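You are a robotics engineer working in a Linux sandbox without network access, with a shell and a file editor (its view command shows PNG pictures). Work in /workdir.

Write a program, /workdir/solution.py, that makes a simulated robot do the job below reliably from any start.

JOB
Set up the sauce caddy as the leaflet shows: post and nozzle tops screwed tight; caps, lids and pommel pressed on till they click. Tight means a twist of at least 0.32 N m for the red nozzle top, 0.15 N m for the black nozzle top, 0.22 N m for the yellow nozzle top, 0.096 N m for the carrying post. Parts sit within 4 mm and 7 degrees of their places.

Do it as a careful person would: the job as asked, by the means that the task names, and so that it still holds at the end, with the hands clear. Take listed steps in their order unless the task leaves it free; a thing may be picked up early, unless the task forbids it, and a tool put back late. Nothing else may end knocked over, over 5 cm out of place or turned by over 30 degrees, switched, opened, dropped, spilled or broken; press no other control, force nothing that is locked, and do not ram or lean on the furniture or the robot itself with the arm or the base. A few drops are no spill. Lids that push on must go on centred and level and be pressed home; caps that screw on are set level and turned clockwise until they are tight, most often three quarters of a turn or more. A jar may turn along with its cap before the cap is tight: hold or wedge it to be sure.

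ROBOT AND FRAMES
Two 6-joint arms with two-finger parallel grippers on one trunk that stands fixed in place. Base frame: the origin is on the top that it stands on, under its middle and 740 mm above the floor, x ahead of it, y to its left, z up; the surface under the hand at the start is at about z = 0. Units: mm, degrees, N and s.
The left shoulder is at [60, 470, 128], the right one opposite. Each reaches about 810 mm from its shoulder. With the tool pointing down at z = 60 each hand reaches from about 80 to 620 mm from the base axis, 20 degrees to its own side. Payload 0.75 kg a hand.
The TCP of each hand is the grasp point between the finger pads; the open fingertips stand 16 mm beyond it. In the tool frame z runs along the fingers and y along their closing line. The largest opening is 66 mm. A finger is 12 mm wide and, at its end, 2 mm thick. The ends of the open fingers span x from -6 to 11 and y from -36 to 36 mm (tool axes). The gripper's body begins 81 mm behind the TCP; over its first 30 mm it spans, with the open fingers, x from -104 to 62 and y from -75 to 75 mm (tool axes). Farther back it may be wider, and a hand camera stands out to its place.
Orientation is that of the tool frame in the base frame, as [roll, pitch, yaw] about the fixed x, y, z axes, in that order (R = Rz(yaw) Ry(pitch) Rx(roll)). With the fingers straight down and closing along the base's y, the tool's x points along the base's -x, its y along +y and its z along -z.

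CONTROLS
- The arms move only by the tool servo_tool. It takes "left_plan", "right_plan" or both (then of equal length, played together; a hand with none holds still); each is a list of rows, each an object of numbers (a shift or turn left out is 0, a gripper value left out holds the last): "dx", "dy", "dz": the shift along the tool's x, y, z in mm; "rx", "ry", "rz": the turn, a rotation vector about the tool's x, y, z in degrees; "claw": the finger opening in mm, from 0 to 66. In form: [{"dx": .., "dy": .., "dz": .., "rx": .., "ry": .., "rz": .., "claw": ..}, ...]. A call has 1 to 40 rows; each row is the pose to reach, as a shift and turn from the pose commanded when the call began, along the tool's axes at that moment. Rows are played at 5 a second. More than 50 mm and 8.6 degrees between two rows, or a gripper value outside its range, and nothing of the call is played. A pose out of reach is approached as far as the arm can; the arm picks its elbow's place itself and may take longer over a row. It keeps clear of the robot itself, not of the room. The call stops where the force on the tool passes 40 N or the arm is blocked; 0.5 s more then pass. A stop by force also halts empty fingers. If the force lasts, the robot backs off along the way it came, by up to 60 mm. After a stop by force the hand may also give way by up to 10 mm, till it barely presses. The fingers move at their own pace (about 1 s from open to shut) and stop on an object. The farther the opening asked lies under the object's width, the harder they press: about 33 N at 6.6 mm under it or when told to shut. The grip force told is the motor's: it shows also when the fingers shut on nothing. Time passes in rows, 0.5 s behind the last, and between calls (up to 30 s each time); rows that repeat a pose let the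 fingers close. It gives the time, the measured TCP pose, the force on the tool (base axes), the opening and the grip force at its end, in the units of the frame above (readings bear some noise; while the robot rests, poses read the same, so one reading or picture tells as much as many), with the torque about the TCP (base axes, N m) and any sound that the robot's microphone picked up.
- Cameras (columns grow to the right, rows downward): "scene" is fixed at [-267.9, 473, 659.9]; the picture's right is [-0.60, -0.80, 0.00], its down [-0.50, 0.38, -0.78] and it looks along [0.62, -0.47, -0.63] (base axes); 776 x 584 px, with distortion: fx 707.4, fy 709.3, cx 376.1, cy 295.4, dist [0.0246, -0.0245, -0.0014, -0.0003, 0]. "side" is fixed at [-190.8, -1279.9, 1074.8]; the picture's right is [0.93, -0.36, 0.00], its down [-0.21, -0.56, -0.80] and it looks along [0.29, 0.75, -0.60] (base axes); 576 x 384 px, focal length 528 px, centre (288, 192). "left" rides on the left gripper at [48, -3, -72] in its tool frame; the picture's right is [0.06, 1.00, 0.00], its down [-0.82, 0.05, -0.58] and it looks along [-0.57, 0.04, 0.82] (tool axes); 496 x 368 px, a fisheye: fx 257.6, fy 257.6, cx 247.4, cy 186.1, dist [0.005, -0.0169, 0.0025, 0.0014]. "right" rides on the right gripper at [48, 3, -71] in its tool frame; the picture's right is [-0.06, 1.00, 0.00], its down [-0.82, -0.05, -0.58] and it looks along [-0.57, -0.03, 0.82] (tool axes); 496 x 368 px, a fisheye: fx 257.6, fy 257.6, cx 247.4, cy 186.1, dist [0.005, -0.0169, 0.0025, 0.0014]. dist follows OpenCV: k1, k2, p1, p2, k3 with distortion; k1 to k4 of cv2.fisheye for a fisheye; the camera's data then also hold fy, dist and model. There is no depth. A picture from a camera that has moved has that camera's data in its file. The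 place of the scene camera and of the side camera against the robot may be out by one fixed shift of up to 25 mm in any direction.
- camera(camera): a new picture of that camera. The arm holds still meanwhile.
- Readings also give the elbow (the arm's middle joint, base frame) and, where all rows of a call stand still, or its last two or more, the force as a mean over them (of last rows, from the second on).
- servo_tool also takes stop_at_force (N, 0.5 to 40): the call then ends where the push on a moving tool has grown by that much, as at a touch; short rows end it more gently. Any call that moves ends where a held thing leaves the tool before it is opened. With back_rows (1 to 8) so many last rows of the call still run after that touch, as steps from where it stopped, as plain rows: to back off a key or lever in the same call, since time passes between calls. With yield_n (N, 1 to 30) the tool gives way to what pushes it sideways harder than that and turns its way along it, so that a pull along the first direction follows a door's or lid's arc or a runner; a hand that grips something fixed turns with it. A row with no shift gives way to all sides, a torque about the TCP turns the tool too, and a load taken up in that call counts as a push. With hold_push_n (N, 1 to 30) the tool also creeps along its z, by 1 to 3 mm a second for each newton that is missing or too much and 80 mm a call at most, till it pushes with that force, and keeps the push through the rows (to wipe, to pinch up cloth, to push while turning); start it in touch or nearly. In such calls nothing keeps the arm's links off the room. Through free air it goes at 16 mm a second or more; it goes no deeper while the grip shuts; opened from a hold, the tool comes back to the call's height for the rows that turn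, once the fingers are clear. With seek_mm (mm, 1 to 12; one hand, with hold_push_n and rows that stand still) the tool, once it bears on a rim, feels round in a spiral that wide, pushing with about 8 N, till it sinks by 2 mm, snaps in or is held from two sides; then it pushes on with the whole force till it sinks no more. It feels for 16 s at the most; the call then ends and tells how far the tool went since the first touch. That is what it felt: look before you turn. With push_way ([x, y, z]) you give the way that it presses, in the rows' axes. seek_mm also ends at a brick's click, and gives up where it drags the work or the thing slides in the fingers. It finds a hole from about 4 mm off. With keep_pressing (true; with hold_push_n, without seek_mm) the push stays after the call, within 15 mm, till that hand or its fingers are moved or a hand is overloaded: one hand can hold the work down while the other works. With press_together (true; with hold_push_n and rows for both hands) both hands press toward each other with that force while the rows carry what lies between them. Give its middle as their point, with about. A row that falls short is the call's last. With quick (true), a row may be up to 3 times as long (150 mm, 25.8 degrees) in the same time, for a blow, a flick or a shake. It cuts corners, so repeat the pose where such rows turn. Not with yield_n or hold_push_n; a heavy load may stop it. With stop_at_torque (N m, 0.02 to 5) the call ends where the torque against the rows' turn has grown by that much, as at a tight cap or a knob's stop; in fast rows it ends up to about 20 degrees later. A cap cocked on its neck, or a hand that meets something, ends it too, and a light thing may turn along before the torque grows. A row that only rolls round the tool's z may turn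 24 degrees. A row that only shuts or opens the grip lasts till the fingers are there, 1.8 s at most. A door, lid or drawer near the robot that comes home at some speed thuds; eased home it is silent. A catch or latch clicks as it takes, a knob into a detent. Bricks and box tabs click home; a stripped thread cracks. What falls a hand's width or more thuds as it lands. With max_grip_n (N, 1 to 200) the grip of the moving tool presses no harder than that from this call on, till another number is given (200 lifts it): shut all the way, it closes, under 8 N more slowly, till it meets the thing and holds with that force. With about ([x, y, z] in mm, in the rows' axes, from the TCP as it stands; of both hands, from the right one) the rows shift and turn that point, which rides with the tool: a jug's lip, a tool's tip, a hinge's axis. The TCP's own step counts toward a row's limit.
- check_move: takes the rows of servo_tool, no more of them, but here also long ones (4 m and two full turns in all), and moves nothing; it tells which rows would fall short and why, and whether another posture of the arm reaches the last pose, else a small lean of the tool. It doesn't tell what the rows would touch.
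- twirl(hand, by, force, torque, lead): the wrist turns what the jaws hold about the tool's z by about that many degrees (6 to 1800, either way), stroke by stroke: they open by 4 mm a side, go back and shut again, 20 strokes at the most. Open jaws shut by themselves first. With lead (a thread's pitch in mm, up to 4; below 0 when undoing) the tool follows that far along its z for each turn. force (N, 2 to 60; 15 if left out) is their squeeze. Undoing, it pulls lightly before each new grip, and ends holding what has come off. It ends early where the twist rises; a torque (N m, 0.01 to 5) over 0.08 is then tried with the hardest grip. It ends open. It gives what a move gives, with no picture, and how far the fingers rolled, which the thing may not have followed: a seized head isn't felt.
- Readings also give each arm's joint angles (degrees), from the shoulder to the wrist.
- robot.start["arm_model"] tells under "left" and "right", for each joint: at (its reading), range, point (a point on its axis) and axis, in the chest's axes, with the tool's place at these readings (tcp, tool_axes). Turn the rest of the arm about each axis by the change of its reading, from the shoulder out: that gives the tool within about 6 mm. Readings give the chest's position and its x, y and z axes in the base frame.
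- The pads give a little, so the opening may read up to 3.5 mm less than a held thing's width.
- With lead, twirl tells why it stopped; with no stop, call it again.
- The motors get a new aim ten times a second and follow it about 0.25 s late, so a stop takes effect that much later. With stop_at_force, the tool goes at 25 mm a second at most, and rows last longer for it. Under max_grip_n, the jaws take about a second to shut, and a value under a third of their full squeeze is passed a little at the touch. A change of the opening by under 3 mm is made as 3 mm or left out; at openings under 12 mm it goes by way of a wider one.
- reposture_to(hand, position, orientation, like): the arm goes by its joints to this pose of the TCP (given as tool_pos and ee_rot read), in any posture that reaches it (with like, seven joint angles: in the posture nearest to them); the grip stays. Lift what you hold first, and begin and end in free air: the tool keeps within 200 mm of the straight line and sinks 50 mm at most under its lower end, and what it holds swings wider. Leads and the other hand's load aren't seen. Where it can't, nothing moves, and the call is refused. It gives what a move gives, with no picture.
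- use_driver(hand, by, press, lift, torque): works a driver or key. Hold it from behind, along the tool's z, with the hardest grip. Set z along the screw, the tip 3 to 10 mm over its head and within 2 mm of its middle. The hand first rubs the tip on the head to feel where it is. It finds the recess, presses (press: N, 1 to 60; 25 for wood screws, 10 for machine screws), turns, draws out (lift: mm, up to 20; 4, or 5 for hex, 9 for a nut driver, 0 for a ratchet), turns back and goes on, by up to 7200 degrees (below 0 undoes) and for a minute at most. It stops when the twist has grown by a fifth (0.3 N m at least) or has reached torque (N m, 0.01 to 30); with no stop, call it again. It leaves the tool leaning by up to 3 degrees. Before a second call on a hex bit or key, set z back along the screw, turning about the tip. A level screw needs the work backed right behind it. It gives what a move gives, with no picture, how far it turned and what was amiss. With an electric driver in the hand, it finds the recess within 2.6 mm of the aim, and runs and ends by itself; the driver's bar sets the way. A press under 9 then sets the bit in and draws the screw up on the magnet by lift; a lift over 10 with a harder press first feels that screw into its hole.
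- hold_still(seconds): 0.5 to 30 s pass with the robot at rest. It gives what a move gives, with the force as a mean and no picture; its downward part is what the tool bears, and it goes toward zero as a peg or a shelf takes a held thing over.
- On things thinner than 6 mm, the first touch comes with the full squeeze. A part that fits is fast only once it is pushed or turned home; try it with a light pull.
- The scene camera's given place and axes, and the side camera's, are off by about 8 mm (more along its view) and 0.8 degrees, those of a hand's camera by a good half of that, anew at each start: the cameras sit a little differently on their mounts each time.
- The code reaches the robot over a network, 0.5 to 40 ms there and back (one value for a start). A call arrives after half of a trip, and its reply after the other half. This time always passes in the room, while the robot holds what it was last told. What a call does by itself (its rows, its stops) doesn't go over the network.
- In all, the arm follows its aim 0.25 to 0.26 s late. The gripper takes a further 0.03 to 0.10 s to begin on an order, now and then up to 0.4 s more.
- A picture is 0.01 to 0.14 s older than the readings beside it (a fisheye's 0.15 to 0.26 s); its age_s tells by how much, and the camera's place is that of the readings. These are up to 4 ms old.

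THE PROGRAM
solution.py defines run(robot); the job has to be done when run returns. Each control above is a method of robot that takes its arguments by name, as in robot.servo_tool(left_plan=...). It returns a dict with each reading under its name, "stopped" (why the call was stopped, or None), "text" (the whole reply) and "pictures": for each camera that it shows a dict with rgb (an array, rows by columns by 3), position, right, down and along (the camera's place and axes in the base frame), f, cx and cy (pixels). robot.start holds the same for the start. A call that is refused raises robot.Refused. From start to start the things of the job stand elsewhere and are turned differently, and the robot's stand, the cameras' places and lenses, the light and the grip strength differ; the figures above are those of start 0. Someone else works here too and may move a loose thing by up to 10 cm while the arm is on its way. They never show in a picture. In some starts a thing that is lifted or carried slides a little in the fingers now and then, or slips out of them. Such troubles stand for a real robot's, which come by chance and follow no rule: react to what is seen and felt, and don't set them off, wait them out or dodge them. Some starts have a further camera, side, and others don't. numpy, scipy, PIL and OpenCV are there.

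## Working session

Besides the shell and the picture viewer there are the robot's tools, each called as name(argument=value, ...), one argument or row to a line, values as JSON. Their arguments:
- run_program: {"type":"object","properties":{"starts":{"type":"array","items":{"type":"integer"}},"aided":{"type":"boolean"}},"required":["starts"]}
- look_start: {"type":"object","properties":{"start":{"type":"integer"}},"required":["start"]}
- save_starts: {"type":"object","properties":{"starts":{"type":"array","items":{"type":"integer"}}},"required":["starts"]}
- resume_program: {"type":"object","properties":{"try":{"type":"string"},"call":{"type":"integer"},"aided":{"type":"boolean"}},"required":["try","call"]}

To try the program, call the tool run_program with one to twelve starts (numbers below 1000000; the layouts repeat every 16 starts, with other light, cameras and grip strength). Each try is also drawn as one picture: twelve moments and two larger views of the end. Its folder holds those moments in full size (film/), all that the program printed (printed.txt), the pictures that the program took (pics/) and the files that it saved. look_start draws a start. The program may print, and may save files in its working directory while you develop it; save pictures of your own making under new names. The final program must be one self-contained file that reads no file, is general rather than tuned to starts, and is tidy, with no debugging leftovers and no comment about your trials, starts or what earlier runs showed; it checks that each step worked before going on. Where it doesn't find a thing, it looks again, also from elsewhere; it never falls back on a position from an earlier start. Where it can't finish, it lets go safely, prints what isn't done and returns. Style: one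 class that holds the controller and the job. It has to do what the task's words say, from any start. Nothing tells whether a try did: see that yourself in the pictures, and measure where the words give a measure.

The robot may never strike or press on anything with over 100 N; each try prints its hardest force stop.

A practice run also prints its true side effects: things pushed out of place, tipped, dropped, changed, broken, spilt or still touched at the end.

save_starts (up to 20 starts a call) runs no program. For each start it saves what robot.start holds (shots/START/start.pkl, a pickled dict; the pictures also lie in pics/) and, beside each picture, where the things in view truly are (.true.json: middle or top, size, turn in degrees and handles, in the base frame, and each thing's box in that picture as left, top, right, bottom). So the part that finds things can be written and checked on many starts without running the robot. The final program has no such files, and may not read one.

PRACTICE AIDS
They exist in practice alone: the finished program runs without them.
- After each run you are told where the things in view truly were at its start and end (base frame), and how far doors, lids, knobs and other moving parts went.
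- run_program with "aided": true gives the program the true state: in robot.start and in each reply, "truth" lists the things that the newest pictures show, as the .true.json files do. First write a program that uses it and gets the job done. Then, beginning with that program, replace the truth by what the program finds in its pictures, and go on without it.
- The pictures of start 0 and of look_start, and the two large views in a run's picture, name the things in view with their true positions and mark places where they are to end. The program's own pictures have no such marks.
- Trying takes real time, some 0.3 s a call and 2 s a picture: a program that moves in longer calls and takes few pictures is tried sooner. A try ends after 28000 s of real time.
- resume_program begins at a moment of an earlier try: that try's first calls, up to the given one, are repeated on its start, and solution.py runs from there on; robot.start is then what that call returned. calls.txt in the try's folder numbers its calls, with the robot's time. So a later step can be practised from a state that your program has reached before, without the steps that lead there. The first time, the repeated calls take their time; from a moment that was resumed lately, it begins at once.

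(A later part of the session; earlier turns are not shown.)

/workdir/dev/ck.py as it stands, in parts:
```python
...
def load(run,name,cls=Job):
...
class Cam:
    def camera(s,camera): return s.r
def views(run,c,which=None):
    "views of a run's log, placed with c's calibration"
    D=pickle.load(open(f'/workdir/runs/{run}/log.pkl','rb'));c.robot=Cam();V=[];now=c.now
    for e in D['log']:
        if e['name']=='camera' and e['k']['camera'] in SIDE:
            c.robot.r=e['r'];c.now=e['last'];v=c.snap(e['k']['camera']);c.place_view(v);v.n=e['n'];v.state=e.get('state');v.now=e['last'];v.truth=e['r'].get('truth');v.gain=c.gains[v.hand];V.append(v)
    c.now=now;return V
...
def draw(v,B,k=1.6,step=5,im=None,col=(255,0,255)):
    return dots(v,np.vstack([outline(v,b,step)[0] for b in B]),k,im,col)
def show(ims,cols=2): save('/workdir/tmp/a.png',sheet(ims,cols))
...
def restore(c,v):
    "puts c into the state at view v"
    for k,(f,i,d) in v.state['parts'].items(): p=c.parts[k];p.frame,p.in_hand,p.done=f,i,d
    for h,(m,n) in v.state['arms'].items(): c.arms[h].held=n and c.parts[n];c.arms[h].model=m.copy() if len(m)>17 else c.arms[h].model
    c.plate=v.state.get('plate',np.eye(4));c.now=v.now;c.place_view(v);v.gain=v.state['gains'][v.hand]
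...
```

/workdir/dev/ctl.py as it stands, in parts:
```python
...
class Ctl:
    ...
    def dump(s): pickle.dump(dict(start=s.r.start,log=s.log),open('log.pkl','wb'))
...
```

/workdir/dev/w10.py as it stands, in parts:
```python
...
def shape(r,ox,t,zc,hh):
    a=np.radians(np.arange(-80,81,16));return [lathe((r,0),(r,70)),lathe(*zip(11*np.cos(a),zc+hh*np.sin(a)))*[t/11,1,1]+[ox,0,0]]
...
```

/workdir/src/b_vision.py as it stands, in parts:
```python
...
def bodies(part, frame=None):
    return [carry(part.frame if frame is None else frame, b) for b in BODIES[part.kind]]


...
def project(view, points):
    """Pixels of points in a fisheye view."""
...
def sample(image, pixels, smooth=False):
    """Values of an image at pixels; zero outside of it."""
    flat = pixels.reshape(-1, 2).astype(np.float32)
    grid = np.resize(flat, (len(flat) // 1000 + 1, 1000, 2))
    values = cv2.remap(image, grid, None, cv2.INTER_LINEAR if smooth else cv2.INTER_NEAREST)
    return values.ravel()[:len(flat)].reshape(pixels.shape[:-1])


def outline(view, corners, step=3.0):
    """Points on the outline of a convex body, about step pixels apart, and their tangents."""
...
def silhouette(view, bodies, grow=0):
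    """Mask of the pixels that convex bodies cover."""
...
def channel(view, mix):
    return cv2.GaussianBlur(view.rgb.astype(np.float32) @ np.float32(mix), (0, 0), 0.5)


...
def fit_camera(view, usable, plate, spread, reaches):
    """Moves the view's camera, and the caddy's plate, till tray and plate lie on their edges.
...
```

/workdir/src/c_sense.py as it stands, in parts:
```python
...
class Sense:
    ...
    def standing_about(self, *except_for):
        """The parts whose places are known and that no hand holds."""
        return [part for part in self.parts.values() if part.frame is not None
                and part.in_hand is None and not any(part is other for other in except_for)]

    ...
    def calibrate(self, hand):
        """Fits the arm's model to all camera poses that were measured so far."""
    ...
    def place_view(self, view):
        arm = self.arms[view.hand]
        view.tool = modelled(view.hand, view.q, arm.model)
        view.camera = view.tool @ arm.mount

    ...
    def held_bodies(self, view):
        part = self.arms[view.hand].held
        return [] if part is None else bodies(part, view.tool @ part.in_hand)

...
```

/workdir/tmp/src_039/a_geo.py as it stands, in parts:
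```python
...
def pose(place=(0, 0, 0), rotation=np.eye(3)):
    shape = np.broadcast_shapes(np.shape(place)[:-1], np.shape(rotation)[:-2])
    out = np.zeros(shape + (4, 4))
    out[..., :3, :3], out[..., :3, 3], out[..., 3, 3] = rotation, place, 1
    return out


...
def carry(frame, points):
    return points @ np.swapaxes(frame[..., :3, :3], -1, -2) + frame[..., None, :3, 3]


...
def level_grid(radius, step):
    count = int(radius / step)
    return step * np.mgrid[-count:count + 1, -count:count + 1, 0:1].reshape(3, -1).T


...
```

```bash
cd /workdir; grep -n "^def \|^[A-Z_]* = " src/b_vision.py; sed -n '/^def search_plate/,/^def fit_mount/p' src/b_vision.py; cat dev/t66.py
```

```text
4:CIRCLE = about(EZ, np.arange(0, 360, 9.0))[..., 0]
7:def lathe(*profile):
12:def block(low, high):
16:BALL = lathe((0.5, -0.9), (1, -0.35), (1, 0.35), (0.5, 0.9))[::3]
17:TRAY = block((-99.8, -385.0, 2.6), (189.9, 394.7, 11.6))
18:PLATE = block((-84.7, -146.6, 14), (84.7, 156.7, 14))
22:PROFILES = {
32:BODIES = {kind: [lathe(*piece) for piece in pieces] for kind, pieces in PROFILES.items()}
34:HEIGHT = {kind: pieces[-1][-1][1] for kind, pieces in PROFILES.items()}
35:RADIUS = {kind: max(r for piece in pieces for r, _ in piece) for kind, pieces in PROFILES.items()}
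38:COLOURS = {
47:TRAY_COLOUR = np.array([210.0, 198.0, 160.0])
50:def skin(kind, step, stride):
56:def floor_at(points):
64:def middle(part, frame=None):
68:def bodies(part, frame=None):
72:def upright(axis):
78:def resting(kind, spots, axis):
87:FINGER_EDGES = [((15.29, 17.61, -20), (8.44, 2.56, 14.2), 16),
90:FINGER_BODY = [np.array([(8, 1.5, 17), (5, 0, 16), (-1.6, 0, 16), (-30, 7.5, -62), (-30, 30, -62),
97:def project(view, points):
106:def sample(image, pixels, smooth=False):
114:def outline(view, corners, step=3.0):
136:def silhouette(view, bodies, grow=0):
147:def find_edges(view, points, tangents, image, usable, reach, contrast, either=False):
174:def edge_equations(edges, pivot, spread):
183:def channel(view, mix):
190:def finger_outline(gap):
199:def finger_bodies(gap):
203:def fit_mount(view, mount):
223:def search_tray(view):
239:def search_plate(view, usable, plate):
252:def fit_camera(view, usable, plate, spread, reaches):
276:def colour_mask(view, colour):
286:def shaded(view, pieces, usable):
296:def agreement(part, frame, views, usables):
311:def outer_outline(view, pieces, step):
321:def best_trial(part, trials, views, usables, doubts=0.0):
339:def fit_part(part, frame, views, usables, spread, axes=np.eye(3), reaches=(6, 4, 3, 3), pivot=None):
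362:def near_end(frame, view, usable):
376:def likely_poses(part, views, usables, spots, axes, count=4):
def search_plate(view, usable, plate):
    """The plate's pose after the level shift that lays its outline best on the picture."""
    points, tangents = outline(view, carry(plate, PLATE), 4.0)
    outward = np.cross(tangents, EZ)
    outward *= np.sign(np.sum(outward * (points - plate[:3, 3]), axis=1))[:, None]
    yellow, shifts = channel(view, YELLOWNESS), level_grid(24, 1.5)
    inside, outside = (project(view, points + (shifts @ outward.T + k)[..., None] * outward) for k in (-2, 2))
    rise = np.clip((sample(yellow, outside, True) - sample(yellow, inside, True)) / 14, -1, 1)
    votes = (rise ** 3 * sample(usable, inside) * sample(usable, outside)).sum(1)
    costs = np.sum(4 * (abs(shifts) > 0) + 0.4 * abs(shifts), axis=1)
    return pose(shifts[(votes - costs).argmax()]) @ plate


def fit_camera(view, usable, plate, spread, reaches):
    """Moves the view's camera, and the caddy's plate, till tray and plate lie on their edges.

    spread tells how far the camera may shift and turn, and the plate slide and turn. Gives the
    plate's pose, the information that the edges hold on the camera, and how many of them agree.
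    """
    yellow, starts = channel(view, YELLOWNESS), (view.camera, plate)
    prior, level = np.diag(1 / np.square(spread)), np.eye(6)[:, [0, 1, 5]]
    for reach in reaches:
        eye, sliding = view.camera[:3, 3], level.copy()
        sliding[:3, 2] = np.radians(np.cross(EZ, eye - plate[:3, 3]))
        weight, pull, agree = np.zeros((9, 9)), np.zeros(9), 0
        for body, sign, share in ((TRAY, 1, 0), (carry(plate, PLATE), -1, 1)):
            edges = find_edges(view, *outline(view, body, 4.0), sign * yellow, usable, reach, 7)
            own_weight, own_pull, count = edge_equations([edges], eye, reach / 4)
            effect = np.hstack([-np.eye(6), share * sliding])
            weight += effect.T @ own_weight @ effect
            pull, agree = pull + effect.T @ own_pull, agree + count
        back = np.append(twist_between(view.camera, starts[0]), twist_between(plate, starts[1]) @ level)
        step = np.linalg.solve(weight + prior, pull + prior @ back)
        view.camera, plate = nudged(view.camera, step[:6]), nudged(plate, level @ step[6:])
    return plate, weight[:6, :6], agree


def colour_mask(view, colour):
    if colour not in view.masks:
        smooth = cv2.GaussianBlur(view.rgb, (0, 0), 0.7) * np.float32(view.gain)
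        view.hsv = cv2.cvtColor(smooth, cv2.COLOR_RGB2HSV)
        view.hsv[..., 0] = (view.hsv[..., 0] + 60) % 360 - 60
        low, high = np.array(COLOURS[colour][1:]).T
        view.masks[colour] = np.uint8(((view.hsv >= low) & (view.hsv <= high)).all(-1))
    return view.masks[colour]


def shaded(view, pieces, usable):
    """A copy of the view in which black means dark for the light that falls around these bodies."""
    black, shape = colour_mask(view, 'black'), silhouette(view, pieces)
    light, wide = view.hsv[..., 2], cv2.dilate(shape, np.ones((25, 25), np.uint8))
    inside, around = light[(wide & usable & black) > 0], light[((wide - shape) & usable) > 0]
    if len(inside) > 20 and len(around) > 20:
        black = black & (light < 0.45 * np.percentile(inside, 20) + 0.55 * np.median(around))
    return SimpleNamespace(**{**vars(view), 'masks': {'black': black}})


def agreement(part, frame, views, usables):
    """How well a part at this pose explains the patch of its colour: 1 at best."""
    hits, counts, size = np.zeros(2), np.zeros(2), 0
    for view, usable in zip(views, usables):
        shape, colour = silhouette(view, bodies(part, frame)), colour_mask(view, part.colour)
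        inner = cv2.erode(shape, np.ones((3, 3), np.uint8))
        near, far = (cv2.dilate(shape, np.ones((k, k), np.uint8)) for k in (3, 9))
        for k, zone in enumerate((inner & usable, (far - near) & usable)):
            hits[k] += np.count_nonzero(zone & colour)
            counts[k] += np.count_nonzero(zone)
        size += np.count_nonzero(inner)
    inside, around = hits / (counts + 5)
    return (inside - around) * min(1.0, 4 * counts[0] / (size + 1))


def outer_outline(view, pieces, step):
    """The outline of several convex pieces together."""
    outlines = []
    for k, piece in enumerate(pieces):
        points, tangents = outline(view, piece, step)
        outer = sample(silhouette(view, pieces[:k] + pieces[k + 1:]), project(view, points)) == 0
        outlines.append((points[outer], tangents[outer]))
    return [np.vstack(column) for column in zip(*outlines)]


def best_trial(part, trials, views, usables, doubts=0.0):
    """Of poses that lie close together, the one whose outline best encloses the part's colour."""
    central = np.linalg.norm(trials - trials.mean(0), axis=(1, 2)).argmin()
    frame, scores = trials[central], np.zeros(len(trials)) - doubts
    for view, usable in zip(views, usables):
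        points, tangents = outer_outline(view, bodies(part, frame), 3.0)
        if len(points) > 8:
            chosen = np.linspace(0, len(points) - 1, min(len(points), 70)).astype(int)
            points, rays = points[chosen], points[chosen] - view.camera[:3, 3]
            pixel = np.linalg.norm(rays, axis=1)[:, None] / view.focus[0]
            outward = unit(np.cross(tangents[chosen], rays)) * np.maximum(0.9, 1.2 * pixel)
            vote = np.float32(usable) * (np.float32(colour_mask(view, part.colour)) * 2 - 1)
            for out in (-2.5, -1, 1, 2.5):
                probes = carry(trials @ inverse(frame), points + out * outward)
                scores -= np.sign(out) * sample(vote, project(view, probes)).mean(1) / 4
    return scores.max(), trials[scores.argmax()]


def fit_part(part, frame, views, usables, spread, axes=np.eye(3), reaches=(6, 4, 3, 3), pivot=None):
    """The pose near frame that lays the part's outline on its edges, and the share that agrees.

    spread tells how far it may shift along and turn about the given axes.
    """
    both = np.kron(np.eye(2), axes)
    prior = both @ np.diag(1 / np.square(spread)) @ both.T
    images = [channel(view, COLOURS[part.colour][0] * view.gain) for view in views]
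    offset = pose(EZ * HEIGHT[part.kind] / 2 if pivot is None else pivot)
    start = centre = frame @ offset
    for reach in reaches:
        pieces, edges, seen = bodies(part, centre @ inverse(offset)), [], 0
        for view, image, usable in zip(views, images, usables):
            points, tangents = outer_outline(view, pieces, 2.5)
            edges.append(find_edges(view, points, tangents, image, usable, reach, 7,
                                    part.colour == 'grey'))
            seen += np.count_nonzero(sample(cv2.erode(usable, np.ones((5, 5))), project(view, points)))
        weight, pull, agree = edge_equations(edges, centre[:3, 3], reach / 4)
        pull = pull + prior @ twist_between(centre, start)
        centre = nudged(centre, np.linalg.solve(weight + prior, pull))
    return centre @ inverse(offset), agree / (seen + 5)


def near_end(frame, view, usable):
    """Of a cap's end that faces the camera: its outward direction, how squarely it is seen, and
    how light its middle is beside its brim."""
    eye, centre = view.camera[:3, 3], carry(frame, HEIGHT['cap'] / 2 * EZ[None])[0]
    outward = frame[:3, 2] * np.sign(frame[:3, 2] @ (eye - centre))
    end = centre + HEIGHT['cap'] / 2 * outward
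    light = view.rgb.max(-1) + np.float32(2)
    rings = (level_grid(1, 1)[:, None] + radius * CIRCLE for radius in (1.8, 5.2))
    inner, brim = (sample(light, project(view, end + ring @ frame[:3, :3].T), True) for ring in rings)
    hidden = sample(usable, project(view, end + 5.2 * CIRCLE @ frame[:3, :3].T)).min() == 0
    squareness = 0 if hidden else outward @ unit(eye - end)
    return outward, squareness, min(inner.mean(1) / (np.percentile(brim, 35, axis=1) + 0.1))


def likely_poses(part, views, usables, spots, axes, count=4):
    """The resting poses, over spots, at which most of the part lies on its colour."""
    hull = skin(part.kind, 30, 11)
    hull = hull[np.hypot(hull[:, 0], hull[:, 1]) > 0.6 * RADIUS[part.kind]]
    hull = (hull - hull.mean(0)) * 0.88 + hull.mean(0)
    votes = [np.float32(usable) * (np.float32(colour_mask(view, part.colour)) * 2 - 1)
             for view, usable in zip(views, usables)]
    scores, frames = [], []
    for axis in axes:
        trials = resting(part.kind, spots, axis)
        cores = carry(trials, hull.mean(0)[None])[:, 0]
        trials = trials[sum(sample(vote, project(view, cores))
                            for view, vote in zip(views, votes)) > 0]
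        points = carry(trials, hull)
        scores.append(sum(sample(vote, project(view, points)).mean(-1)
                          for view, vote in zip(views, votes)))
        frames.append(trials)
    scores, frames, best = np.concatenate(scores), np.concatenate(frames), []
    centres = carry(frames, hull.mean(0)[None])[:, 0]
    while len(best) < count and len(scores) and scores.max() > 0:
        top = scores.argmax()
        best.append(frames[top])
        scores[np.linalg.norm(centres - centres[top], axis=1) < 1.5 * RADIUS[part.kind] + 5] = 0
    return best
"plate tracker: from truth + offsets"
from ck import *
import collections
rng=np.random.default_rng(0);np.set_printoptions(precision=1)
for run in sys.argv[1:]:
    c=load(run,'end');S=np.array([*STUD[int(run.split('start')[1])%16][:2],0]);V=views(run,c);c.plate=np.eye(4)
    # recalibrate with readings
    for h,a in c.arms.items():
        old=a.sights;a.sights=[]
        for v in V:
            if v.hand==h:
                m=[s for s in old if abs(s[0]-v.q).max()<.8]
                if m: a.sights.append((v.q,*min(m,key=lambda s:abs(s[0]-v.q).max())[1:]))
        for k in range(3): c.calibrate(h)
    models={h:a.model for h,a in c.arms.items()};plate=np.eye(4);out=[];rec=collections.Counter();t0=time.time()
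    for v in V:
        if not v.state['parts']['post'][2] and not v.state['parts']['yellow bottle'][2]: continue
        restore(c,v);c.arms[v.hand].model=models[v.hand];c.place_view(v);cam=v.camera
        things=[b for p in c.standing_about() for b in bodies(p)]+c.held_bodies(v);us=v.free&(1-silhouette(v,things,3))
        new=search_plate(v,us,plate);jump=(new-plate)[:2,3]
        off=np.r_[rng.uniform(-15,15,2),0];back=(search_plate(v,us,pose(off)@new)-new)[:2,3]
        for k in (0,1): rec['ok' if abs(back[k])<2.3 else 'stay' if abs(back[k]-off[k])<.1 else 'wrong']+=1
        plate,_,_=fit_camera(v,us,new,[0.5,0.5,0.6,0.1,0.1,0.1,1,1,0.35],(7,5,4,3))
        T=[np.array(t['centre'])-S-carry(plate,np.array([[50,SAUCES[t['name'].split()[0]],72.]]))[0] for t in v.truth if 'squeeze' in t['name'] and v.state['parts'][t['name'].split()[0]+' bottle'][2]]
        if len(T)>=2: out.append(np.mean(T,0)[:2])
        if abs(jump).max()>0: print('  jump',v.n,jump,'->',plate[:2,3],np.mean(T,0)[:2] if T else '')
    out=np.array(out);print(run,'err pct',np.percentile(np.linalg.norm(out,axis=1),[50,90,100]),dict(rec),'%.0f s'%(time.time()-t0))
```

```bash
cd /workdir/dev; export OMP_NUM_THREADS=1 OPENBLAS_NUM_THREADS=1; cat ck.py; python t66.py 039_start17 039_start20 039_start30 039_start24 039_start32 039_start19 2>&1 | tail -100
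```

```text
import sys,pickle,glob,time;sys.path[:0]=['/workdir/src']
from f_steps import *
from u1 import dots,save,sheet,STUD
np.set_printoptions(suppress=True,linewidth=170,precision=1)
def load(run,name,cls=Job):
    c=cls.__new__(cls);n,d=pickle.load(open(glob.glob(f'/workdir/runs/{run}')[0]+f'/ck_{name}.pkl','rb'));vars(c).update(d)
    for a,v in dict(plate=np.eye(4),whim=0.,dice=np.random.default_rng(0)).items(): vars(c).setdefault(a,v)
    for p in c.parts.values():
        if p.colour in('steel','pale'): p.colour='grey'
        vars(p).setdefault('missed_at',[])
    for h,a in c.arms.items():
        if len(a.model)==17:
            a.told_mount=a.mount;a.mount=a.fingers[0];a.mount_fits=[0]*5;a.model=np.r_[a.model[:8],np.zeros(42),a.model[14:]]
            for k in range(4): c.calibrate(h)
    return c
class Cam:
    def camera(s,camera): return s.r
def views(run,c,which=None):
    "views of a run's log, placed with c's calibration"
    D=pickle.load(open(f'/workdir/runs/{run}/log.pkl','rb'));c.robot=Cam();V=[];now=c.now
    for e in D['log']:
        if e['name']=='camera' and e['k']['camera'] in SIDE:
            c.robot.r=e['r'];c.now=e['last'];v=c.snap(e['k']['camera']);c.place_view(v);v.n=e['n'];v.state=e.get('state');v.now=e['last'];v.truth=e['r'].get('truth');v.gain=c.gains[v.hand];V.append(v)
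    c.now=now;return V
def fixt():
    return [lathe((r,top-.01),(r,top))+[x,y,0] for x,y,r,top in FIXTURES]
def draw(v,B,k=1.6,step=5,im=None,col=(255,0,255)):
    return dots(v,np.vstack([outline(v,b,step)[0] for b in B]),k,im,col)
def show(ims,cols=2): save('/workdir/tmp/a.png',sheet(ims,cols))
def zoom(v,X,half=30,k=8,B=(),step=3):
    u=project(v,np.array(X,float)[None])[0];A=np.array([[k,0,-(u[0]-half)*k],[0,k,-(u[1]-half)*k]])
    im=cv2.warpAffine(v.rgb,A,(int(2*half*k),)*2,flags=cv2.INTER_CUBIC)
    for b in B:
        for p in (project(v,outline(v,b,step)[0])-u+half)*k:
            if abs(p).max()<5000: cv2.circle(im,(int(p[0]*16),int(p[1]*16)),16,(255,0,255),-1,cv2.LINE_AA,4)
    return im

def restore(c,v):
    "puts c into the state at view v"
    for k,(f,i,d) in v.state['parts'].items(): p=c.parts[k];p.frame,p.in_hand,p.done=f,i,d
    for h,(m,n) in v.state['arms'].items(): c.arms[h].held=n and c.parts[n];c.arms[h].model=m.copy() if len(m)>17 else c.arms[h].model
    c.plate=v.state.get('plate',np.eye(4));c.now=v.now;c.place_view(v);v.gain=v.state['gains'][v.hand]
import e_job; e_job.Job=Job
  jump 842 [ 3. -3.] -> [ 1.3 -0.8] [-1.8  2.2]
  jump 847 [-1.5  0. ] -> [-0.4 -0.8] [-0.1  2.2]
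  jump 858 [0.  1.5] -> [-0.3  0.6] [-0.2  0.8]
  jump 863 [0.  1.5] -> [-0.4  1.8] [-0.1 -0.4]
  jump 868 [ 0.  -1.5] -> [-0.2  0.2] [-0.2  1.1]
  jump 870 [0.  1.5] -> [-0.3  1.6] [-0.1 -0.3]
  jump 902 [-3.  0.] -> [-1.5  0.9] [1.1 0.3]
  jump 907 [1.5 0. ] -> [-0.   1.6] [-0.3 -0.3]
  jump 930 [-3.  0.] -> [-0.9  1. ] [0.6 0.2]
  jump 951 [ 0. -3.] -> [-0.1 -0.5] [-0.4  1.9]
  jump 957 [-1.5  0. ] -> [-1.9  0.7] [1.5 0.6]
  jump 963 [1.5 0. ] -> [-0.1  1.5] [-0.3 -0.2]
  jump 969 [0. 3.] -> [-0.5  3. ] [ 0.  -1.6]
  jump 984 [-1.5  0. ] -> [-0.6  1.2] [0.2 0.1]
039_start30 err pct [0.5 1.8 8.6] {'stay': 80, 'ok': 208, 'wrong': 4} 11 s
  jump 233 [-3.  0.] -> [-1.7 -0.1] 
  jump 290 [0. 6.] -> [-1.4  3.8] [ 0.7 -6.4]
  jump 295 [ 0.  -7.5] -> [-2.1 -3.7] [1.2 1.3]
  jump 299 [1.5 0. ] -> [-2.  -2.9] [1.1 0.5]
  jump 304 [-6.  -4.5] -> [-7.9 -6.8] [7.1 4.3]
  jump 309 [7.5 4.5] -> [-1.4 -1.9] [ 0.5 -0.6]
  jump 626 [0.  1.5] -> [-2.  -2.6] [ 0.1 -1.1]
  jump 629 [ 0.  -1.5] -> [-1.9 -3.8] [-0.   0.1]
  jump 633 [-3.  0.] -> [-3.2 -4.3] [1.4 0.5]
  jump 657 [1.5 0. ] -> [-1.5 -3.2] [-0.3 -0.6]
  jump 661 [1.5 0. ] -> [-2.2 -3.1] [ 0.4 -0.7]
  jump 701 [ 0.  -1.5] -> [-1.8 -4.5] [-0.3  1.3]
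  jump 808 [1.5 0. ] -> [-2.2 -2.7] [ 0.4 -0.7]
  jump 825 [ 0. -3.] -> [-1.4 -5.1] [-0.4  1.6]
  jump 849 [0. 3.] -> [-2.3 -3.1] [ 0.4 -0.4]
  jump 854 [-1.5  0. ] -> [-4.4 -3.8] [2.6 0.3]
  jump 860 [3. 0.] -> [-2.5 -3.9] [0.7 0.4]
  jump 893 [ 0.  -1.5] -> [-1.9 -4.3] [0.  0.9]
  jump 903 [ 0.  -1.5] -> [-3.  -4.9] [1.1 1.5]
  jump 942 [0.  1.5] -> [-2.1 -2.1] [ 0.4 -1.5]
  jump 944 [-1.5  0. ] -> [-2. -3.] [ 0.1 -0.4]
039_start24 err pct [0.5 1.2 8.3] {'stay': 96, 'ok': 228, 'wrong': 4} 11 s
  jump 243 [0.  1.5] -> [-0.3  1. ] [-0.5 -1.6]
  jump 256 [-1.5  0. ] -> [-0.9  0.5] [ 0.2 -1.1]
  jump 312 [0. 9.] -> [-0.3  6.9] [-0.5 -8.7]
  jump 345 [  4.5 -19.5] -> [  4.1 -13. ] [ 0.3 -1.4]
  jump 372 [1.5 0. ] -> [  4.7 -13.2] [-0.1 -1.5]
  jump 381 [1.5 0. ] -> [  5.  -12.6] [-0.3 -2.2]
  jump 395 [-1.5  0. ] -> [  3.4 -13.7] [ 1.2 -1. ]
  jump 441 [ 0.  -1.5] -> [  4.8 -14.2] [-0.2 -0.4]
  jump 496 [0.  4.5] -> [ 4.5 -9.7] [ 0.1 -5. ]
  jump 502 [ 0.  -1.5] -> [  4.7 -12.9] [-0.1 -1.7]
  jump 506 [0.  4.5] -> [ 4.4 -9.5] [ 0.3 -5.2]
  jump 511 [ 0.  -1.5] -> [  4.6 -12.7] [-0.1 -1.9]
  jump 673 [0.  7.5] -> [ 4.3 -5.6] [ 0.1 -8.9]
  jump 679 [ 0. -6.] -> [  4.2 -12.5] [ 0.3 -2.1]
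  jump 681 [0.  7.5] -> [ 4.2 -5.4] [ 0.4 -9.3]
  jump 688 [ 0.  -7.5] -> [  4.1 -13.7] [ 0.4 -0.9]
  jump 803 [-1.5  0. ] -> [  3.6 -13.1] [ 1.5 -1.7]
  jump 805 [-1.5  0. ] -> [  3.  -13.2] [ 2.1 -1.7]
  jump 810 [1.5 0. ] -> [  4.6 -13. ] [ 0.3 -1.6]
  jump 846 [-1.5 -1.5] -> [  3.7 -15.1] [1.3 0.3]
  jump 864 [-1.5  0. ] -> [  4.  -13.7] [ 0.9 -1. ]
  jump 866 [-1.5  0. ] -> [  3.7 -13.7] [ 1.3 -1. ]
  jump 886 [1.5 0. ] -> [  4.8 -13.7] [-0.1 -0.7]
  jump 1067 [ 0.  -4.5] -> [  4.2 -17.4] [0.6 3.6]
  jump 1138 [ 0.  -7.5] -> [  4.2 -20.3] [0.7 6.3]
  jump 1167 [-1.5  0. ] -> [  3.1 -20.3] [1.8 6.4]
  jump 1172 [0.  7.5] -> [  4.3 -13.1] [ 0.7 -1. ]
  jump 1194 [1.5 0. ] -> [  4.7 -13.4] [ 0.2 -0.4]
  jump 1207 [ 0.  -4.5] -> [  4.3 -18.3] [0.7 4.3]
  jump 1209 [0. 3.] -> [  4.1 -14.6] [0.8 0.6]
  jump 1232 [ 0.  -4.5] -> [  4.5 -18.9] [0.5 4.8]
  jump 1234 [1.5 4.5] -> [  4.9 -13.8] [-0.  -0.2]
  jump 1250 [ 0.  -1.5] -> [  5.1 -14.3] [-0.2  0.3]
  jump 1268 [1.5 0. ] -> [  5.1 -13. ] [-0.1 -1. ]
  jump 1281 [-1.5  0. ] -> [  3.9 -13.8] [ 1.1 -0.2]
  jump 1330 [-1.5  0. ] -> [  4.6 -13.9] [ 0.2 -0. ]
  jump 1344 [-1.5  0. ] -> [  4.7 -13.1] [ 0.2 -0.8]
  jump 1448 [1.5 0. ] -> [  5.1 -13. ] [-0.8 -0.7]
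039_start32 err pct [1.3 2.5 9.4] {'stay': 146, 'ok': 380, 'wrong': 16} 20 s
  jump 215 [-1.5  0. ] -> [-1.6  0.7] 
  jump 288 [1.5 0. ] -> [-0.1 -1. ] [-0.1 -0.1]
  jump 294 [-1.5 -1.5] -> [-1.5 -2.1] [1.2 1.1]
  jump 302 [1.5 0. ] -> [-0.  -1.3] [-0.3  0.3]
  jump 358 [-3. -3.] -> [-3.  -4.1] [-0.5 -1. ]
  jump 421 [ 0. -3.] -> [-2.9 -6.7] [ 0.2 -1. ]
  jump 543 [-1.5  0. ] -> [-4.2 -8.1] [1.4 0.9]
  jump 546 [1.5 0. ] -> [-2.9 -8.1] [0.2 0.8]
  jump 566 [-1.5  0. ] -> [-4.2 -6.6] [ 1.4 -0.5]
  jump 571 [1.5 0. ] -> [-2.8 -7.4] [-0.   0.2]
  jump 588 [3. 0.] -> [-0.1 -6.8] [-3.2 -0.4]
  jump 593 [-3.  0.] -> [-3.3 -7.2] [ 0.1 -0.2]
  jump 607 [-1.5  0. ] -> [-4.  -7.2] [ 0.9 -0.3]
  jump 609 [-4.5  0. ] -> [-8.3 -7.2] [ 5.1 -0.2]
  jump 614 [4.5 0. ] -> [-3.1 -7.1] [-0.1 -0.4]
  jump 653 [-3.  -1.5] -> [-6.6 -9.3] [3.5 1.8]
  jump 658 [3. 0.] -> [-3.2 -8.6] [0.2 1. ]
  jump 673 [ 0. -3.] -> [ -2.6 -10.4] [-0.6  2.9]
  jump 788 [ 0.  -1.5] -> [-3.2 -7.7] [0.2 0.1]
  jump 800 [0.  1.5] -> [-3.2 -6.6] [ 0.2 -1. ]
  jump 811 [1.5 0. ] -> [-2.9 -6.4] [-0.1 -1.1]
  jump 832 [ 0.  -1.5] -> [-3.1 -8.4] [0.5 1.1]
  jump 850 [0.  1.5] -> [-3.4 -7.6] [0.8 0.1]
039_start19 err pct [0.8 1.6 5.1] {'stay': 77, 'ok': 111, 'wrong': 2} 8 s
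```

```bash
cd /workdir/dev; export OMP_NUM_THREADS=1 OPENBLAS_NUM_THREADS=1; cat > t67.py <<'EOF'
from ck import *
ims=[]
cache={}
for a in sys.argv[1:]:
    run,n=a.split(':');n=int(n)
    if run not in cache:
        c=load(run,'end');cache[run]=(c,views(run,c))
    c,V=cache[run];v=[v for v in V if v.n==n][0];restore(c,v)
    things=[b for p in c.standing_about() for b in bodies(p)]+c.held_bodies(v);us=v.free&(1-silhouette(v,things,3))
    im=draw(v,[carry(c.plate,PLATE)],1.3,6)
    m=cv2.resize(us,im.shape[1::-1],interpolation=cv2.INTER_NEAREST)
    e=cv2.morphologyEx(m,cv2.MORPH_GRADIENT,np.ones((2,2),np.uint8));im[e>0]=(0,255,0)
    ims.append(im)
show(ims,3)
EOF
python t67.py 039_start24:290 039_start24:304 039_start32:312 039_start32:673 039_start32:1138 039_start19:609
```

```text
(no output)
```

View /workdir/tmp/a.png

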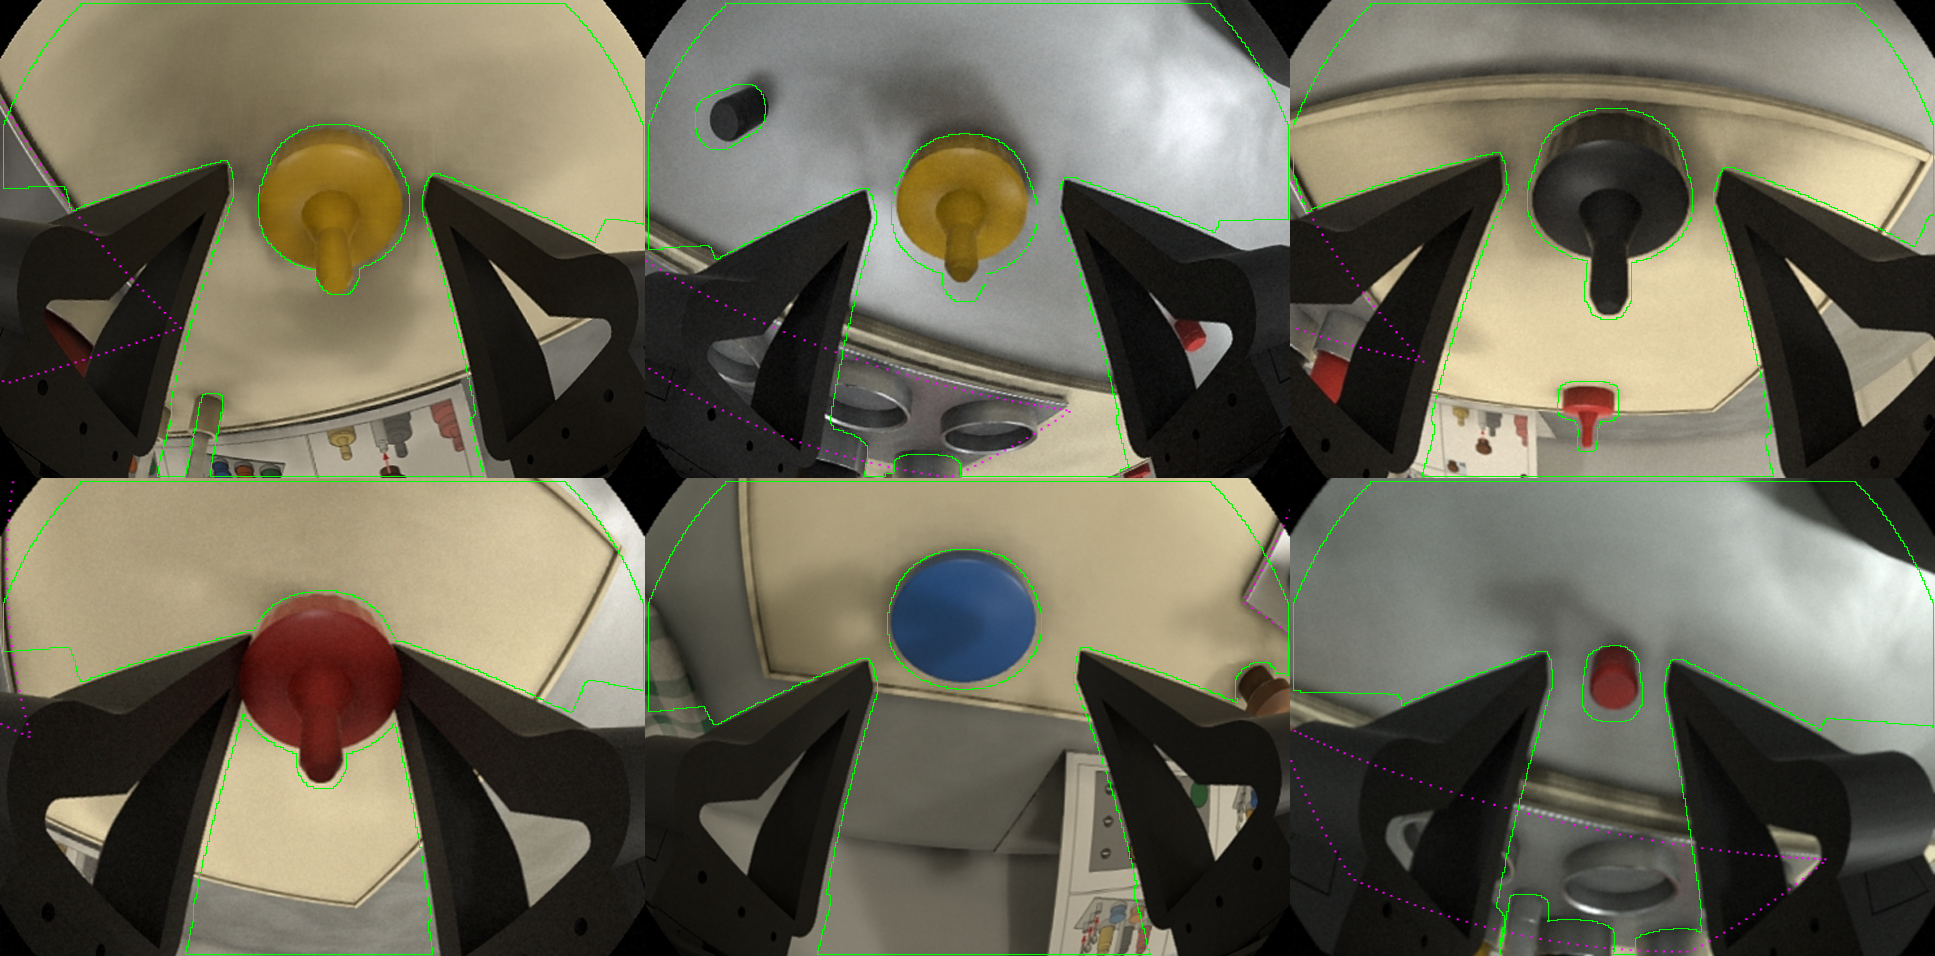

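```bash
cd /workdir/dev; export OMP_NUM_THREADS=1 OPENBLAS_NUM_THREADS=1; cat > t68.py <<'EOF'
"collect views + true plate offsets into a pickle for quick tracker tests"
from ck import *
out={}
for run in sys.argv[1:]:
    c=load(run,'end');S=np.array([*STUD[int(run.split('start')[1])%16][:2],0]);V=views(run,c);c.plate=np.eye(4)
    for h,a in c.arms.items():
        old=a.sights;a.sights=[]
        for v in V:
            if v.hand==h:
                m=[s for s in old if abs(s[0]-v.q).max()<.8]
                if m: a.sights.append((v.q,*min(m,key=lambda s:abs(s[0]-v.q).max())[1:]))
        for k in range(3): c.calibrate(h)
    models={h:a.model for h,a in c.arms.items()};L=[]
    for v in V:
        if not v.state['parts']['post'][2] and not v.state['parts']['yellow bottle'][2]: continue
        restore(c,v);c.arms[v.hand].model=models[v.hand];c.place_view(v)
        things=[b for p in c.standing_about() for b in bodies(p)]+c.held_bodies(v);us=v.free&(1-silhouette(v,things,3))
        T=[(np.array(t['centre'])-S,np.array([50,SAUCES[t['name'].split()[0]],72.])) for t in v.truth if 'squeeze' in t['name'] and v.state['parts'][t['name'].split()[0]+' bottle'][2]]
        L.append(SimpleNamespace(n=v.n,rgb=v.rgb,camera=v.camera,focus=v.focus,centre=v.centre,lens=v.lens,us=us,T=T,masks={}))
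    pickle.dump(L,open(f'/workdir/tmp/pl_{run}.pkl','wb'))
EOF
python t68.py 039_start17 039_start20 039_start30 039_start24 & python t68.py 039_start32 039_start19 039_start26 039_start21; wait
cat > t69.py <<'EOF'
from ck import *
import collections,copy
def search2(view,usable,plate,steep,cost):
    points, tangents = outline(view, carry(plate, PLATE), 4.0)
    outward = np.cross(tangents, EZ)
    outward *= np.sign(np.sum(outward * (points - plate[:3, 3]), axis=1))[:, None]
    rays=view.camera[:3,3]-points
    ok=(abs(np.sum(rays*outward,1))<steep*rays[:,2])&(np.hypot(*rays[:,:2].T)<1.3*rays[:,2])
    points,outward=points[ok],outward[ok]
    yellow, shifts = channel(view, YELLOWNESS), level_grid(24, 1.5)
    if not len(points): return plate,0
    inside, outside = (project(view, points + (shifts @ outward.T + k)[..., None] * outward) for k in (-2, 2))
    rise = np.clip((sample(yellow, outside, True) - sample(yellow, inside, True)) / 14, -1, 1)
    votes = (rise ** 3 * sample(usable, inside) * sample(usable, outside)).sum(1)
    costs = np.sum(cost * (abs(shifts) > 0) + 0.4 * abs(shifts), axis=1)
    return pose(shifts[(votes - costs).argmax()]) @ plate,votes[(votes-costs).argmax()]
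rng=np.random.default_rng(0)
steep,cst,need=map(float,sys.argv[1:4])
for f in sorted(glob.glob('/workdir/tmp/pl_*.pkl')):
    L=pickle.load(open(f,'rb'));plate=np.eye(4);out=[];rec=collections.Counter();J=[]
    for v in L:
        new,votes=search2(v,v.us,plate,steep,cst);jump=(new-plate)[:2,3]
        if votes<need: rec['skip']+=1;continue
        off=np.r_[rng.uniform(-15,15,2),0];back=(search2(v,v.us,pose(off)@new,steep,cst)[0]-new)[:2,3]
        for k in (0,1): rec['ok' if abs(back[k])<2.3 else 'stay' if abs(back[k]-off[k])<.1 else 'wrong']+=1
        plate,_,_=fit_camera(v,v.us,new,[0.5,0.5,0.6,0.1,0.1,0.1,1,1,0.35],(7,5,4,3))
        T=[t-carry(plate,p[None])[0] for t,p in v.T]
        if len(T)>=2: out.append(np.mean(T,0)[:2])
        if abs(jump).max()>2: J.append(f'{v.n}:{jump}')
    out=np.array(out);print(f[-16:],'err pct',np.percentile(np.linalg.norm(out-np.median(out,0),axis=1),[50,90,100]),dict(rec),' '.join(J))
EOF
python t69.py 0.8 4 8 > /workdir/tmp/o1.txt & python t69.py 0.6 5 12 > /workdir/tmp/o2.txt; wait; cat /workdir/tmp/o1.txt /workdir/tmp/o2.txt
```

```text
_039_start17.pkl err pct [0.6 1.2 2.6] {'skip': 28, 'ok': 85, 'wrong': 2, 'stay': 19} 
_039_start19.pkl err pct [0.5 1.2 2.3] {'skip': 40, 'ok': 83, 'stay': 27} 358:[-3. -3.] 421:[ 0. -3.]
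_039_start20.pkl err pct [0.4 1.  6.3] {'skip': 49, 'stay': 54, 'ok': 193, 'wrong': 3} 394:[3. 0.] 403:[ 0. -6.]
_039_start21.pkl err pct [0.5 1.  2.6] {'skip': 41, 'ok': 96, 'stay': 23, 'wrong': 1} 143:[-1.5 -3. ] 545:[3. 0.]
_039_start24.pkl err pct [0.4 0.9 2. ] {'skip': 45, 'ok': 194, 'stay': 43, 'wrong': 1} 
_039_start26.pkl err pct [0.4 0.8 1. ] {'skip': 34, 'ok': 71, 'stay': 25} 436:[0.  4.5]
_039_start30.pkl err pct [0.5 1.7 5.9] {'skip': 44, 'ok': 168, 'stay': 32, 'wrong': 4} 745:[ 0. -3.] 754:[0.  4.5] 818:[ 0.  -4.5] 863:[0. 6.] 902:[-3.  0.] 930:[-3.  0.] 951:[ 0. -3.] 969:[0. 3.]
_039_start32.pkl err pct [0.7 1.6 6. ] {'skip': 60, 'ok': 324, 'stay': 85, 'wrong': 13} 345:[  3.  -10.5] 496:[0.  4.5] 506:[0.  4.5] 1067:[ 0.  -4.5] 1089:[0. 3.] 1207:[ 0.  -4.5] 1234:[1.5 6. ]
_039_start17.pkl err pct [0.6 1.  2.7] {'skip': 37, 'stay': 17, 'wrong': 1, 'ok': 70} 
_039_start19.pkl err pct [0.6 1.2 3.3] {'skip': 51, 'ok': 61, 'stay': 27} 358:[-3. -3.] 433:[ 0. -3.]
_039_start20.pkl err pct [0.4 0.9 6.4] {'skip': 67, 'stay': 47, 'ok': 163, 'wrong': 4} 394:[3. 0.] 403:[ 0. -6.]
_039_start21.pkl err pct [0.4 0.8 2.5] {'skip': 51, 'stay': 26, 'ok': 74} 143:[-1.5 -3. ] 545:[3. 0.]
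_039_start24.pkl err pct [0.4 0.8 2. ] {'skip': 65, 'ok': 152, 'stay': 42, 'wrong': 4} 256:[-3.  0.]
_039_start26.pkl err pct [0.4 0.6 1.1] {'skip': 41, 'ok': 57, 'stay': 25} 436:[0.  4.5]
_039_start30.pkl err pct [0.4 1.5 5.9] {'skip': 53, 'ok': 150, 'stay': 36} 745:[ 0. -3.] 754:[0.  4.5] 818:[ 0.  -4.5] 863:[0.  7.5] 902:[-3.  0.] 951:[ 0. -3.] 969:[0. 3.]
_039_start32.pkl err pct [0.6 1.4 4.6] {'skip': 79, 'ok': 288, 'stay': 85, 'wrong': 11} 345:[  3.  -10.5] 496:[0.  4.5] 506:[0.  4.5] 1067:[ 0.  -4.5] 1089:[0. 3.]
```

```bash
cd /workdir/dev; export OMP_NUM_THREADS=1 OPENBLAS_NUM_THREADS=1; python t67.py 039_start20:403 039_start20:394 039_start30:818 039_start30:754 039_start32:496 039_start32:1067
```

```text
(no output)
```

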